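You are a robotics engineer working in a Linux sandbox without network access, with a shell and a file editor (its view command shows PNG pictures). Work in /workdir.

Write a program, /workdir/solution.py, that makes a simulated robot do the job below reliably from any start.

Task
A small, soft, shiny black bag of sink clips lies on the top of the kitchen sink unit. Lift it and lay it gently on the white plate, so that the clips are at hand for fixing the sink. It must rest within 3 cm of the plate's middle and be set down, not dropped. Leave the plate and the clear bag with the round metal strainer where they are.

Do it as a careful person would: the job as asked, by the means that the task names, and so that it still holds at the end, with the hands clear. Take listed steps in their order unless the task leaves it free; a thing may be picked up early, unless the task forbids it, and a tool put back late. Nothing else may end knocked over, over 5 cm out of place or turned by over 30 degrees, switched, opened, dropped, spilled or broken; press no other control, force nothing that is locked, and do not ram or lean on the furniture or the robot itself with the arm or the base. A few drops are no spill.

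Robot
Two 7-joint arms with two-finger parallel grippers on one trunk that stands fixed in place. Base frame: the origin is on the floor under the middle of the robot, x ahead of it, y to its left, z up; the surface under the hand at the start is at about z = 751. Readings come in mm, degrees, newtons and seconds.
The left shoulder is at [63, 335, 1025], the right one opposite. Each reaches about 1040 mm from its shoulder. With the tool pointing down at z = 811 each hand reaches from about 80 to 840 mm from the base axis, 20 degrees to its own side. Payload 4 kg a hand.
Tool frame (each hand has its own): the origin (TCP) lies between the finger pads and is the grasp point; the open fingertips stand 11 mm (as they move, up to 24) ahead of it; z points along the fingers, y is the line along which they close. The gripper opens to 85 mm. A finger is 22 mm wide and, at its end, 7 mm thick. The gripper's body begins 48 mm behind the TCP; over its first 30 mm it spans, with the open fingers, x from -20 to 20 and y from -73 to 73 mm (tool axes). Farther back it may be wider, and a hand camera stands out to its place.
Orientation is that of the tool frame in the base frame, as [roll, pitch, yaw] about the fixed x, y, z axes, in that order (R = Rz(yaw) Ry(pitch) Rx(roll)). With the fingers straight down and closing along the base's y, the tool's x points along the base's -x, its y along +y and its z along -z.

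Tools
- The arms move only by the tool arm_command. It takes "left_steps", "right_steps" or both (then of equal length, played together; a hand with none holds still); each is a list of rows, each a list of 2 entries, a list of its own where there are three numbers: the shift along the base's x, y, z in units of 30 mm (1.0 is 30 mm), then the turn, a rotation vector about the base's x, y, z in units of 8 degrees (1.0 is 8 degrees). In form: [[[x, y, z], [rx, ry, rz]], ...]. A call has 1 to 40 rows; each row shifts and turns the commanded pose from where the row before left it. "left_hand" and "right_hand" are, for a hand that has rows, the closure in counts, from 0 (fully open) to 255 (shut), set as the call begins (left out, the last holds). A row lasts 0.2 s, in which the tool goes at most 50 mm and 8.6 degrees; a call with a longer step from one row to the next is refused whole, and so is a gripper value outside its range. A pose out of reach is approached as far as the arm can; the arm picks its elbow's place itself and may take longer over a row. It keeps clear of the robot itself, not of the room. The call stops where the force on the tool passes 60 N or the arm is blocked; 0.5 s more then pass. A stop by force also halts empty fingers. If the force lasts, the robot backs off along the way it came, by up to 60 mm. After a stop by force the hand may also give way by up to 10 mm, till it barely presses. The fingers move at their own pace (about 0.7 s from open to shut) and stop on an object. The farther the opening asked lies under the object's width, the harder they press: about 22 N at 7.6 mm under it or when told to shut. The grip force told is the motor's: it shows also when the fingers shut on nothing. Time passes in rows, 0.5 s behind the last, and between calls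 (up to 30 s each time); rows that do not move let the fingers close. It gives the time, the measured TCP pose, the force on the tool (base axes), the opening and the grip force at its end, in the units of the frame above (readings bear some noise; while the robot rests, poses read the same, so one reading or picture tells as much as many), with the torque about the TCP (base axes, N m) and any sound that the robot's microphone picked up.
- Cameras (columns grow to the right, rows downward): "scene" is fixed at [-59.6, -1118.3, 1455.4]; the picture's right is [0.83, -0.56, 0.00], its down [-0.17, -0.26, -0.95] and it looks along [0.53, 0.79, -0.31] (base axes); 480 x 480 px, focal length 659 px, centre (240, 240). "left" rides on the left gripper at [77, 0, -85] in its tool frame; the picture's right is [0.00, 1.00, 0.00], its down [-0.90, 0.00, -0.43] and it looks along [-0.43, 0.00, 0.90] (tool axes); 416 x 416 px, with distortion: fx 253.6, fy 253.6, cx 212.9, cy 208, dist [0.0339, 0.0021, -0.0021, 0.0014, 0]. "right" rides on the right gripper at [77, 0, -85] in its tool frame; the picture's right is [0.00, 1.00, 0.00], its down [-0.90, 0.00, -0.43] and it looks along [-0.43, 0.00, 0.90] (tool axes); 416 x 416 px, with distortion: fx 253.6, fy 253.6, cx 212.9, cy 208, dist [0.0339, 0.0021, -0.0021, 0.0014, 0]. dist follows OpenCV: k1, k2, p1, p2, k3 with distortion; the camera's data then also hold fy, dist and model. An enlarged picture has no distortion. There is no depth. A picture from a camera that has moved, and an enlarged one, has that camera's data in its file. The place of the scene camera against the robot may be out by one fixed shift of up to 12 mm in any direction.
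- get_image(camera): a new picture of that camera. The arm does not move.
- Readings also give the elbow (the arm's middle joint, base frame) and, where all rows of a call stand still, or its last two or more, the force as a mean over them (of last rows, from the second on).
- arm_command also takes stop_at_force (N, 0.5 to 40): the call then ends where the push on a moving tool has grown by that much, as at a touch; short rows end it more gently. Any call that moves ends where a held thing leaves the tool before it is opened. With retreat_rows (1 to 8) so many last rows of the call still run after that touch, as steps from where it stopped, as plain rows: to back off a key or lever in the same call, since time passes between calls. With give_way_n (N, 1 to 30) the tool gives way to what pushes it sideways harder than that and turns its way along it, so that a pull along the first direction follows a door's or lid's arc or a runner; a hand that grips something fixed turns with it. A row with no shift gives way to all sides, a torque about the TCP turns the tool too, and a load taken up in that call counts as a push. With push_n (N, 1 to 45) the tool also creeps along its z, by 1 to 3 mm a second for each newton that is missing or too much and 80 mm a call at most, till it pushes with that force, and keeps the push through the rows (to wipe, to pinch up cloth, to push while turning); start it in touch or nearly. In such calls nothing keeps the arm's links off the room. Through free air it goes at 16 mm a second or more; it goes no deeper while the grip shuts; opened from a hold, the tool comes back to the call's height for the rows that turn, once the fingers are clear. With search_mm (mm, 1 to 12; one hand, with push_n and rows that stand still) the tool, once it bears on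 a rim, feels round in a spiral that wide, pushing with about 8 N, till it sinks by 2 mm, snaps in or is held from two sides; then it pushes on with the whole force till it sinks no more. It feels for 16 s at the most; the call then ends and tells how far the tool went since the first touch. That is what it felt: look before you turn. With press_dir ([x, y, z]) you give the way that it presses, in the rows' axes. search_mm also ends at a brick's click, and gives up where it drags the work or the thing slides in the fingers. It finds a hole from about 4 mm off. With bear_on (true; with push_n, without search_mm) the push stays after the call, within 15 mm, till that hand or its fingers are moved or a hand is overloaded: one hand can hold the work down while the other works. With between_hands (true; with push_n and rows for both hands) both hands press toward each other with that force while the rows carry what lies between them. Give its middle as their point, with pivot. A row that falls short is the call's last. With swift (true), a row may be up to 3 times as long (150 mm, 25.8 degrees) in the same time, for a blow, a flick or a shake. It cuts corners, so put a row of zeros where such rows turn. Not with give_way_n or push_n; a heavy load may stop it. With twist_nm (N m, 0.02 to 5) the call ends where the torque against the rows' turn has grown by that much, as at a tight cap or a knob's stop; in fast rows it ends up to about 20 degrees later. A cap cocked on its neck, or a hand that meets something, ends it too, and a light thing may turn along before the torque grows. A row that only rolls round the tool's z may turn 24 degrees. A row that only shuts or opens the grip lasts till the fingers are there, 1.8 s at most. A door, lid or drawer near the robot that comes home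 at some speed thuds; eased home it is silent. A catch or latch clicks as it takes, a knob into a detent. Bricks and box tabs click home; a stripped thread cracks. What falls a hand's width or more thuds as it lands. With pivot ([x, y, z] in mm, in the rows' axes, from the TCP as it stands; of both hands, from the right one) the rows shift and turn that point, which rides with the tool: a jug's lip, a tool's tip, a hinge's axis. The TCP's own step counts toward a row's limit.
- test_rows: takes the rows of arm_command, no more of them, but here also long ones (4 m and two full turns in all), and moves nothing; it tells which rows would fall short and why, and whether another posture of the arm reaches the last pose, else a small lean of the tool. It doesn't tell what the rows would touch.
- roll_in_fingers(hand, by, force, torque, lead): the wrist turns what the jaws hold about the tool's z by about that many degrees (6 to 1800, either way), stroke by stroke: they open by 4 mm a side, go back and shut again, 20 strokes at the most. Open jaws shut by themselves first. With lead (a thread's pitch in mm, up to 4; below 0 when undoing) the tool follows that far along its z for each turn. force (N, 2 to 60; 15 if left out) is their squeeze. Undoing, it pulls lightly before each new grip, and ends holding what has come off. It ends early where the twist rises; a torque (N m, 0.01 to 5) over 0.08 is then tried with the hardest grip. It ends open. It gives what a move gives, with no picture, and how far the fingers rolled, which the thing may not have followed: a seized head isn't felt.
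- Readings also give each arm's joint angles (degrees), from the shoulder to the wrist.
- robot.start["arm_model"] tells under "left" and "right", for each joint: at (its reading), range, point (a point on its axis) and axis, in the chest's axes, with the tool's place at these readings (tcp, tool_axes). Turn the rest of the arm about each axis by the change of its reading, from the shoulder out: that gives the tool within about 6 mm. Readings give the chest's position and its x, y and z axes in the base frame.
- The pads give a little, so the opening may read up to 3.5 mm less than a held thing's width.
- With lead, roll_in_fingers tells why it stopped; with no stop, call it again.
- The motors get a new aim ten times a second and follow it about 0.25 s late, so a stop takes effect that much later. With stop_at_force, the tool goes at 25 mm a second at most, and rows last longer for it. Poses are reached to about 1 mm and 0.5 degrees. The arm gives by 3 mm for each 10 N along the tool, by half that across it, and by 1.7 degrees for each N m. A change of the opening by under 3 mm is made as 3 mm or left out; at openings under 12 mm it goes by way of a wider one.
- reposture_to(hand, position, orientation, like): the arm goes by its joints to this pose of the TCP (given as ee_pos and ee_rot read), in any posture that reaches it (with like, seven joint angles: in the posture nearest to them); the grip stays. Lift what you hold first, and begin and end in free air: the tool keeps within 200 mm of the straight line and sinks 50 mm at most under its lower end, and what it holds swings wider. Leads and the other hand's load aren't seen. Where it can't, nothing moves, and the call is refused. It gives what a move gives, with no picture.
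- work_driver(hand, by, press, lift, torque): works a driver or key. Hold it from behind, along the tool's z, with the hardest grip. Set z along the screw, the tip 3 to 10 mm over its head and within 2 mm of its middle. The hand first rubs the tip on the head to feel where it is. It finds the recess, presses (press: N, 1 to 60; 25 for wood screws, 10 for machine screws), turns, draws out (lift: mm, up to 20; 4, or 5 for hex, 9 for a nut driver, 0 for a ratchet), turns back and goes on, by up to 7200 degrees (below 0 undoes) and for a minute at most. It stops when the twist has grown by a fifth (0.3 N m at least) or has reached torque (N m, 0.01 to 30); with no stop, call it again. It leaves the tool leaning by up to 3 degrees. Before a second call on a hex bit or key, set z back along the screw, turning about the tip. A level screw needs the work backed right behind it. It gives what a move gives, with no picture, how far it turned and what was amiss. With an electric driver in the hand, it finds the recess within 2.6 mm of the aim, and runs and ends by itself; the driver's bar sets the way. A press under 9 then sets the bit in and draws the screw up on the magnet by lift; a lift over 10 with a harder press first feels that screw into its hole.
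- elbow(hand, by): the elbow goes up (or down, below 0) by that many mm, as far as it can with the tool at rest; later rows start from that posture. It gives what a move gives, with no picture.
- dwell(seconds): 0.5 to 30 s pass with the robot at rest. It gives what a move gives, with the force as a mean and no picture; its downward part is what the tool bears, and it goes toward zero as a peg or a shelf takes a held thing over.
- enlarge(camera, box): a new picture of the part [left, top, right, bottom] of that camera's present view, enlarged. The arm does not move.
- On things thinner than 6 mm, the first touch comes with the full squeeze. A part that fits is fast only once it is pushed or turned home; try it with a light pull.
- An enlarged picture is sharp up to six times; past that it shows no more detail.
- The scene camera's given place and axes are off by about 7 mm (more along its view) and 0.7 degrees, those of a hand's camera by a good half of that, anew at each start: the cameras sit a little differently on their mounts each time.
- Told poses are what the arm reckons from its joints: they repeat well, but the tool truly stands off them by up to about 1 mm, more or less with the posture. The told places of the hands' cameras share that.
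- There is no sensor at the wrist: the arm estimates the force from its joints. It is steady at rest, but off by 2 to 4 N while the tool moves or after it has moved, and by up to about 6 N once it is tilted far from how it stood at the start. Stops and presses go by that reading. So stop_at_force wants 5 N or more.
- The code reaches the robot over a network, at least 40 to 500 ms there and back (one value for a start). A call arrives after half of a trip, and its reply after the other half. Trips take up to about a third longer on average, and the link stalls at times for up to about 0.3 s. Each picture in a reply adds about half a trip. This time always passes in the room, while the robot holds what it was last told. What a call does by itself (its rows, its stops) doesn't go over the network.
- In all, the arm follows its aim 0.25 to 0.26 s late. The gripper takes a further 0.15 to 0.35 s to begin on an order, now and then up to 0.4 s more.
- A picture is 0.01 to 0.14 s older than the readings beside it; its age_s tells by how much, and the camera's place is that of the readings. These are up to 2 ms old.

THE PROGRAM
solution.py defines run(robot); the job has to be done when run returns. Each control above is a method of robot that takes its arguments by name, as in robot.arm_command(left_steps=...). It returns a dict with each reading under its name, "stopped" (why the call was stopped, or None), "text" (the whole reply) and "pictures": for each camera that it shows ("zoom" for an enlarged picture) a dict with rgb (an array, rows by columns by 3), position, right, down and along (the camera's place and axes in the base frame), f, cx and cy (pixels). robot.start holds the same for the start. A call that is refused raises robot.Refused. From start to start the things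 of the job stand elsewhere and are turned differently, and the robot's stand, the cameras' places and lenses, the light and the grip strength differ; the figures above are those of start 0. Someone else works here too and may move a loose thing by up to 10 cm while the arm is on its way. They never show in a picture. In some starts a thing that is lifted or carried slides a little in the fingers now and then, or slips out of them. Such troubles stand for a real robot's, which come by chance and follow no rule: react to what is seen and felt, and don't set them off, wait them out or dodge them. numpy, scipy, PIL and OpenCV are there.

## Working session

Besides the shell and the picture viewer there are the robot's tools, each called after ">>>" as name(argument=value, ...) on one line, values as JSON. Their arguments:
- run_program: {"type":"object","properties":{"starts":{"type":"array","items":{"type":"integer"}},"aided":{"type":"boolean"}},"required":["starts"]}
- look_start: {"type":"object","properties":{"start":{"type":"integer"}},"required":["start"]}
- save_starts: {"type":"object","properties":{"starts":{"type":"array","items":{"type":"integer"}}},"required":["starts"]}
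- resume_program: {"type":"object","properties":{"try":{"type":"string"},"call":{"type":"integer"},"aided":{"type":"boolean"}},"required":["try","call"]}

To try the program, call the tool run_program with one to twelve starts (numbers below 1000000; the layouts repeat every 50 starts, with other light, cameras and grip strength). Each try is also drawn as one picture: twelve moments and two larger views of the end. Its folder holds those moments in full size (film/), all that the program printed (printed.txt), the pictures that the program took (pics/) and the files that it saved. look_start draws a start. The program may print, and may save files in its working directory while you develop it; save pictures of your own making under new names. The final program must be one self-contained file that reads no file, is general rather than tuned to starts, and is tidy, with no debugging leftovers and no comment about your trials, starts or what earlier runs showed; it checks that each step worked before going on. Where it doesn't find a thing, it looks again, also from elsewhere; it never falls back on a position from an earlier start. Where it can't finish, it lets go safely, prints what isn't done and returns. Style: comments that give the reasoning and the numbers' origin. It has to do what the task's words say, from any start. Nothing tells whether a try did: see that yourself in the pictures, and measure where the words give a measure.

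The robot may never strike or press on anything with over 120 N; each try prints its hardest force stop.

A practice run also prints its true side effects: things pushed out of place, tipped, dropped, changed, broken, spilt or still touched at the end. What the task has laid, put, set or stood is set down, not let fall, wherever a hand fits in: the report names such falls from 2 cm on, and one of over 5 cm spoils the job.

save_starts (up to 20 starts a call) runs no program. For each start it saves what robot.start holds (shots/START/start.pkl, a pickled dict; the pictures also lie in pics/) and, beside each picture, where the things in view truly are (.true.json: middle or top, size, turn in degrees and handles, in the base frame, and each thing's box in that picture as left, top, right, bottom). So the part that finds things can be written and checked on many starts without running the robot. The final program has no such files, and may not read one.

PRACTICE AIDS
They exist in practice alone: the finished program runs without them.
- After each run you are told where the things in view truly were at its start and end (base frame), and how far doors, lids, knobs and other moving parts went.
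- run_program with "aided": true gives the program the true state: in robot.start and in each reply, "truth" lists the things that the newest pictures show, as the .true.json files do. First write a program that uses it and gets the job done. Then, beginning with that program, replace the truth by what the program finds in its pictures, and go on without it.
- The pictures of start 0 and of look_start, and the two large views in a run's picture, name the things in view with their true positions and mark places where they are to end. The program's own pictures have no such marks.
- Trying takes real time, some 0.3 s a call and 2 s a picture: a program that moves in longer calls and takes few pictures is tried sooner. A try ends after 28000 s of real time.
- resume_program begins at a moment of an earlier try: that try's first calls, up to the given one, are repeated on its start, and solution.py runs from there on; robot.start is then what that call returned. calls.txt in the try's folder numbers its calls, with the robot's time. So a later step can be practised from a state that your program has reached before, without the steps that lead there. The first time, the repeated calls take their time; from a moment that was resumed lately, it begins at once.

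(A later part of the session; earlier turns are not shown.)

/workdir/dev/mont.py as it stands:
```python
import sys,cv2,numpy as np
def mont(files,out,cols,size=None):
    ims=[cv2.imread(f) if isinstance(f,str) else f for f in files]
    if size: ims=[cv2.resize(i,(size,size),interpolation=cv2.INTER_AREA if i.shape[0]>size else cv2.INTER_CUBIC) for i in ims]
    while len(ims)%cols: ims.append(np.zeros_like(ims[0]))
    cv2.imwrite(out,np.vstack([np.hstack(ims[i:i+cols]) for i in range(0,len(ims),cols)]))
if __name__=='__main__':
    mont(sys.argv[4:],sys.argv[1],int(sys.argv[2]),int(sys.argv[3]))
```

```bash
cd /workdir; cut -c1-260 runs/003_start3/printed.txt | sed -n 9,22p; P=runs/003_start3/pics; python3 dev/mont.py dev/m1.png 6 320 $(ls $P/*.png | tail -n +4)
```

```text
 t 11.5 stop None {'ee_pos': [666.8, 356.8, 1028.3], 'ee_rot': [179.8, -34.8, -8.8], 'force': [-0.3, 1.0, -1.6], 'moment': [-0.31, -0.03, -0.05], 'gripper_width': 85.2, 'grip_force': 0.1, 'joint angles': [13.1, 22.3, 28.9, 95.1, -38.0, 37.0, 44.9], 'elbow': [2
     {'name': 'sink clip pack', 'centre': [724.0, 347.0, 947.0], 'corners': [[789.0, 387.0, 946.0], [680.0, 405.0, 947.0], [659.0, 321.0, 935.0], [765.0, 288.0, 961.0]], 'top_z': 978.0}
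 t 13.1 stop None {'ee_pos': [695.8, 352.0, 989.2], 'ee_rot': [-179.9, -35.4, -9.0], 'force': [-0.5, 2.3, 0.9], 'moment': [-0.28, 0.1, -0.08], 'gripper_width': 85.2, 'grip_force': 0.0, 'joint angles': [11.6, 28.0, 26.6, 94.3, -44.3, 32.5, 49.8], 'elbow': [257.
     {'name': 'sink clip pack', 'centre': [724.0, 347.0, 947.0], 'corners': [[789.0, 387.0, 946.0], [680.0, 405.0, 947.0], [659.0, 321.0, 935.0], [765.0, 289.0, 961.0]], 'top_z': 978.0}
 t 16.0 stop None {'ee_pos': [724.5, 346.0, 946.6], 'ee_rot': [179.8, -34.8, -8.9], 'force': [0.2, 2.1, -0.1], 'moment': [-0.27, 0.06, -0.06], 'gripper_width': 85.2, 'grip_force': 0.1, 'joint angles': [9.3, 34.3, 23.1, 91.3, -47.5, 29.8, 51.7], 'elbow': [297.0
     {'name': 'sink clip pack', 'centre': [725.0, 343.0, 942.0], 'corners': [[788.0, 387.0, 945.0], [681.0, 403.0, 950.0], [663.0, 313.0, 928.0], [769.0, 285.0, 949.0]], 'top_z': 971.0}
grip t 18.9 stop None {'ee_pos': [724.8, 346.2, 950.6], 'ee_rot': [179.9, -35.1, -9.3], 'force': [-0.2, 2.0, 4.6], 'mean force': [-0.01, 2.02, 3.03], 'moment': [-0.21, 0.12, -0.08], 'gripper_width': 53.5, 'grip_force': 6.6, 'joint angles': [9.1, 34.0, 23.0, 91
     {'name': 'sink clip pack', 'centre': [729.0, 349.0, 946.0], 'corners': [[784.0, 396.0, 959.0], [691.0, 409.0, 961.0], [668.0, 316.0, 928.0], [767.0, 289.0, 948.0]], 'top_z': 980.0}
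grip t 22.0 stop None {'ee_pos': [725.3, 345.8, 957.3], 'ee_rot': [-179.9, -35.6, -9.2], 'force': [-3.2, 0.1, 11.9], 'mean force': [-2.15, 0.98, 8.85], 'moment': [-0.02, -0.17, 0.06], 'gripper_width': 33.6, 'grip_force': 26.2, 'joint angles': [9.5, 33.5, 23.4,
     {'name': 'sink clip pack', 'centre': [731.0, 348.0, 951.0], 'corners': [[781.0, 394.0, 967.0], [685.0, 395.0, 968.0], [681.0, 316.0, 955.0], [761.0, 291.0, 972.0]], 'top_z': 988.0}
 t 25.2 stop None {'ee_pos': [723.2, 347.1, 975.7], 'ee_rot': [179.6, -34.4, -8.9], 'force': [-1.0, 1.6, -1.0], 'moment': [-0.13, 0.06, 0.02], 'gripper_width': 26.4, 'grip_force': 26.0, 'joint angles': [10.7, 32.5, 25.9, 88.7, -43.6, 34.6, 47.3], 'elbow': [286
     {'name': 'sink clip pack', 'centre': [729.0, 350.0, 966.0], 'corners': [[773.0, 395.0, 982.0], [685.0, 394.0, 981.0], [680.0, 319.0, 971.0], [756.0, 294.0, 967.0]], 'top_z': 1005.0}
dwell t 29.1 stop None {'ee_pos': [723.2, 347.1, 975.7], 'ee_rot': [179.6, -34.4, -8.9], 'force': [-1.0, 1.5, -1.0], 'mean force': [-1.02, 1.53, -1.03], 'moment': [-0.13, 0.06, 0.02], 'gripper_width': 26.4, 'grip_force': 25.6, 'joint angles': [10.7, 32.5, 25.9
     {'name': 'sink clip pack', 'centre': [729.0, 350.0, 966.0], 'corners': [[773.0, 395.0, 982.0], [686.0, 394.0, 981.0], [680.0, 319.0, 971.0], [756.0, 294.0, 967.0]], 'top_z': 1005.0}
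```

View /workdir/dev/m1.png

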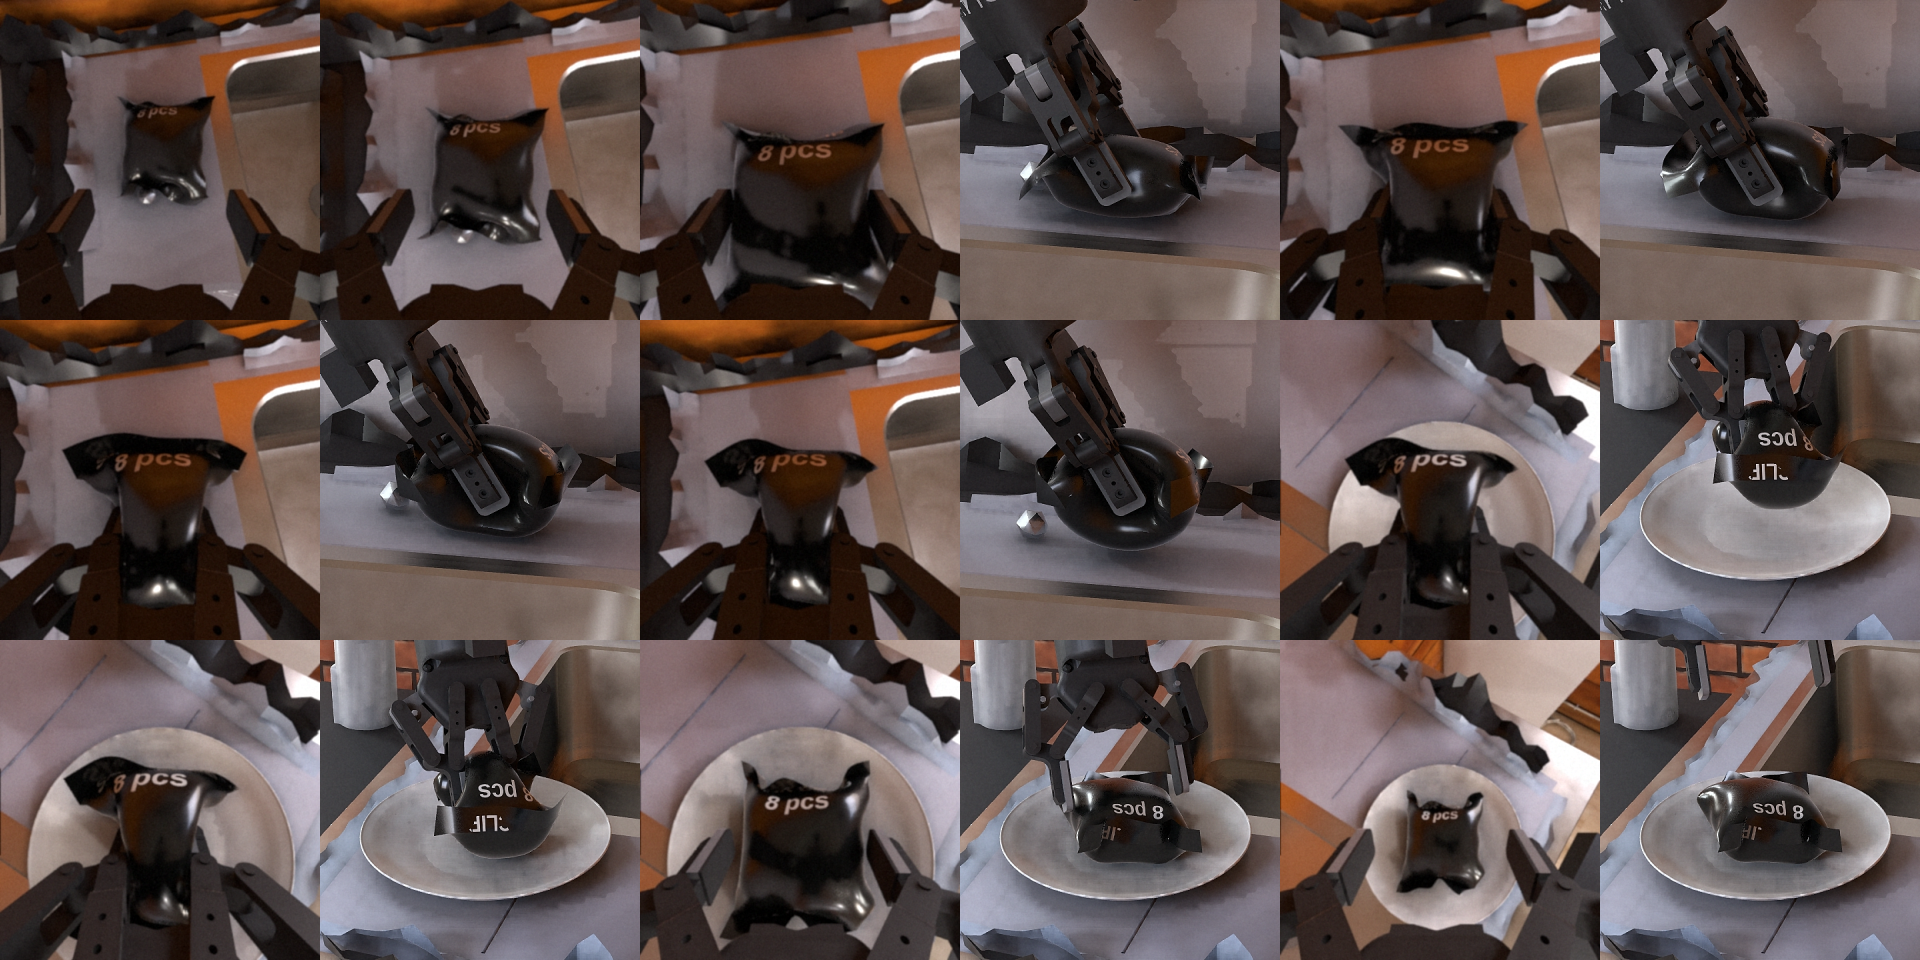

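```bash
cd /workdir; P=runs/003_start3/pics; Z=($(ls $P/*zoom.png)); python3 dev/mont.py dev/m1.png 3 600 runs/002_start3/pics/013_zoom.png ${Z[0]} ${Z[1]} ${Z[2]} ${Z[3]} $(ls $P/*left.png | tail -1)
```

```text
(no output)
```

View /workdir/dev/m1.png

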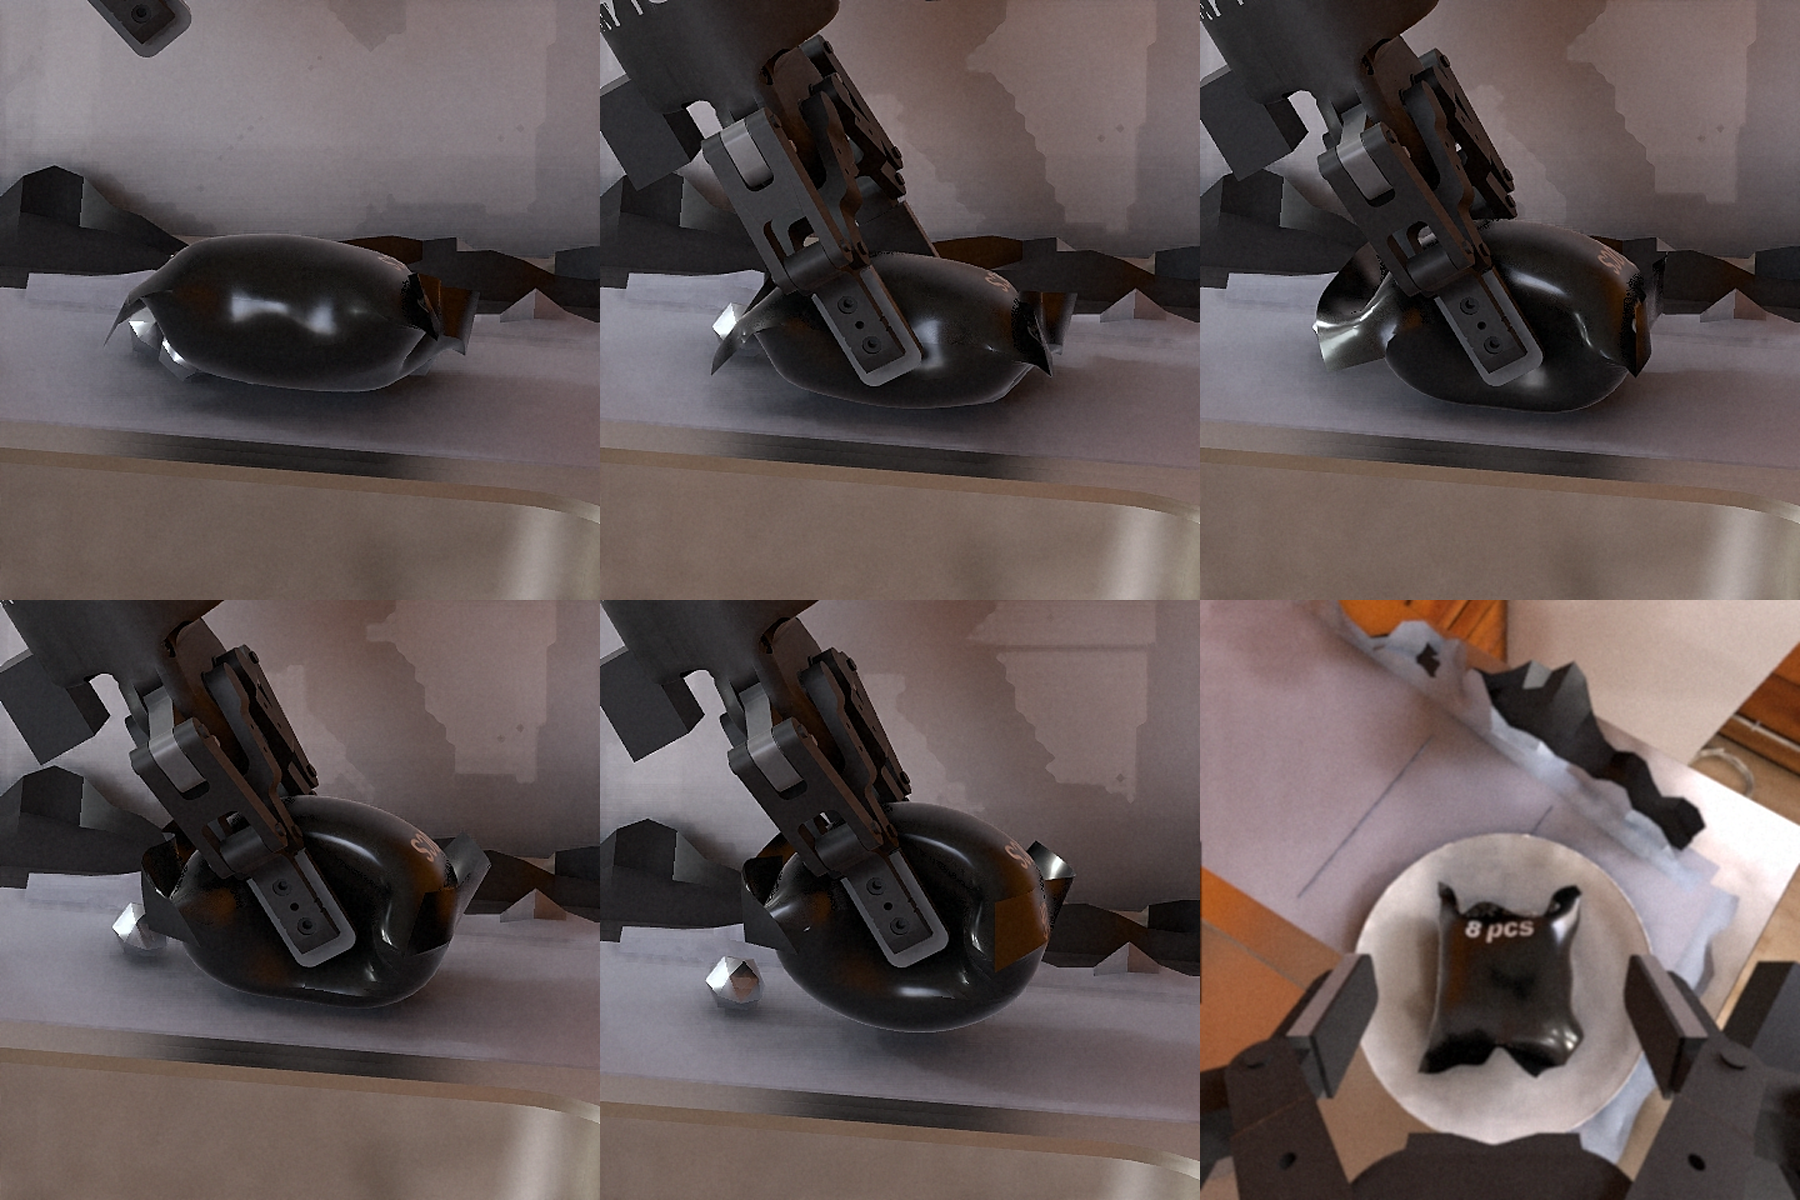

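```bash
cd /workdir; cat > dev/lib2.py <<'E'
import numpy as np, pickle, cv2, json
from scipy.spatial.transform import Rotation as Rot
def frame(heading,tilt,roll=0):
    base=Rot.from_matrix(np.array([[1,0,0],[0,-1,0],[0,0,-1.]]))
    return Rot.from_euler('z',heading,degrees=True)*Rot.from_euler('y',-tilt,degrees=True)*base*Rot.from_euler('z',roll,degrees=True)
class R:
    def __init__(s,robot):
        s.r=robot; s.s=robot.start; s.log=[]; s.aim={h:s.pose(h) for h in('left','right')}; s.T={}; s.note('start',s.s)
    def note(s,tag,o):
        for x in o.get('truth',[]) or []: s.T[x['name']]=x
        s.log.append((tag,o))
    def save(s): pickle.dump(s.log,open('log.pkl','wb'))
    def pose(s,h): return np.array(s.s[h+'_ee_pos']),Rot.from_euler('xyz',s.s[h+'_ee_rot'],degrees=True)
    def rep(s,h,tag=''):
        t=s.s; s.note(tag,t); b=s.T.get('sink clip pack',{}); p=s.T.get('side plate',{})
        print(tag,t['clock'],'|',t[h+'_ee_pos'],'F',t[h+'_force'],'w',t[h+'_gripper_width'],t[h+'_grip_force'],'el',t[h+'_elbow'],'bag',b.get('centre'),b.get('top_z'),'pl',p.get('centre'),(t['stopped'] or '')[:90],[v for k,v in t.items() if 'sound' in k] or '')
    def go(s,h,p,r=None,mm=40,deg=8,rv=None,tag='',**k):
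        p0,r0=s.aim[h]; d=np.array(p,float)-p0
        if rv is None: rv=np.zeros(3) if r is None else (r*r0.inv()).as_rotvec(degrees=True)
        rv=np.array(rv,float)
        n=int(max(1,np.ceil(np.linalg.norm(d)/mm),np.ceil(np.linalg.norm(rv)/deg)))
        rows=[[(d/n/30).tolist(),(rv/n/8).tolist()]]*n
        s.aim[h]=(np.array(p,float),Rot.from_rotvec(rv,degrees=True)*r0)
        for i in range(0,len(rows),40):
            s.s=s.r.arm_command(**{h+'_steps':rows[i:i+40]},**k)
            if s.s['stopped']: s.aim[h]=s.pose(h); break
        s.rep(h,tag); return s.s
    def pic(s,c,tag):
        o=s.r.get_image(camera=c); s.note(tag,o); return o['pictures'][c]
    def zoom(s,c,box,tag):
        o=s.r.enlarge(camera=c,box=[int(b) for b in box]); s.note(tag,o); return o['pictures']['zoom']
    def side(s,X,tag,w=45):
        c=np.clip(proj(s.r.start['pictures']['scene'],X),w,480-w); s.zoom('scene',[c[0]-w,c[1]-w,c[0]+w,c[1]+w],tag)
    def bag(s): return np.array(s.T['sink clip pack']['centre'])
    def plate(s): return np.array(s.T['side plate']['centre'])
def proj(p,X):
    d=np.array(X,float)-p['position']; z=d@p['along']
    return np.array([p['cx']+p['f']*(d@p['right'])/z,p['cy']+p['f']*(d@p['down'])/z])
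def tilt_for(p):
    D=np.hypot(p[0]-63,p[1]-335)
    for t in range(35,71,1):
        if np.hypot(D-309.5*np.sin(np.radians(t)),p[2]-1025+309.5*np.cos(np.radians(t)))<715: break
    return t
E
cat > dev/e3.py <<'E'
def run(robot):
    r=R(robot)
    try: job(r)
    finally: r.save()
def job(r):
    r.go('right',[350,-330,1200],tag='rview'); r.pic('right','rview')
    r.go('right',[280,-520,1170],frame(180+35,0),tag='rpark'); r.pic('right','rpark')
    r.go('left',[330,200,1130],tag='ready')
    r.go('left',[330,200,1130],rv=[0,0,180],deg=20,tag='roll')
    r.go('left',[470,260,1080],frame(0,45),tag='survey'); r.pic('left','survey')
    for k in range(3):
        b=r.bag(); c=np.array(r.T['sink clip pack']['corners']); e=c[0]+c[3]-c[1]-c[2]; yaw=(np.degrees(np.arctan2(e[1],e[0]))+90)%180-90
        t=tilt_for(r.plate()+[0,0,85]); F=frame(yaw,t); print('yaw',yaw,'tilt',t)
        r.go('left',b+[-20,0,85],F,tag='hover'); r.pic('left','hover')
        if np.linalg.norm(r.bag()-b)<6: break
    b=r.bag()
    r.go('left',b+[0,0,55],F,mm=20,tag='over')
    r.go('left',b+[0,0,-2],F,mm=5,stop_at_force=15,tag='down'); r.pic('left','down')
    r.go('left',b+[0,0,4],F,mm=1.2,left_hand=140,tag='close')
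    r.go('left',b+[0,0,65],F,mm=10,tag='lift'); r.pic('left','lift'); r.side(b+[0,0,25],'lift')
    for k in range(3):
        pl=r.plate(); h=np.degrees(np.arctan2(pl[1]-335,pl[0]-63)); t=max(t,tilt_for(pl+[0,0,85]))
        r.go('left',pl+[0,0,85],frame(h,t),mm=25,tag='carry'); r.pic('left','carry')
        if r.s['left_grip_force']<2:
            print('LOST'); r.pic('scene','lost'); r.pic('right','lost'); return
        if np.linalg.norm(r.plate()-pl)<6: break
    r.go('left',pl+[0,0,25],mm=4,stop_at_force=5,tag='lower'); r.pic('left','lower'); r.pic('right','lower')
    p=r.aim['left'][0]
    r.go('left',p+[0,0,-4],mm=.8,left_hand=0,tag='open')
    r.go('left',pl+[-10,10,130],mm=10,tag='up'); r.pic('left','up'); r.pic('right','up')
E
cat dev/lib2.py dev/e3.py > solution.py
```

```text
(no output)
```

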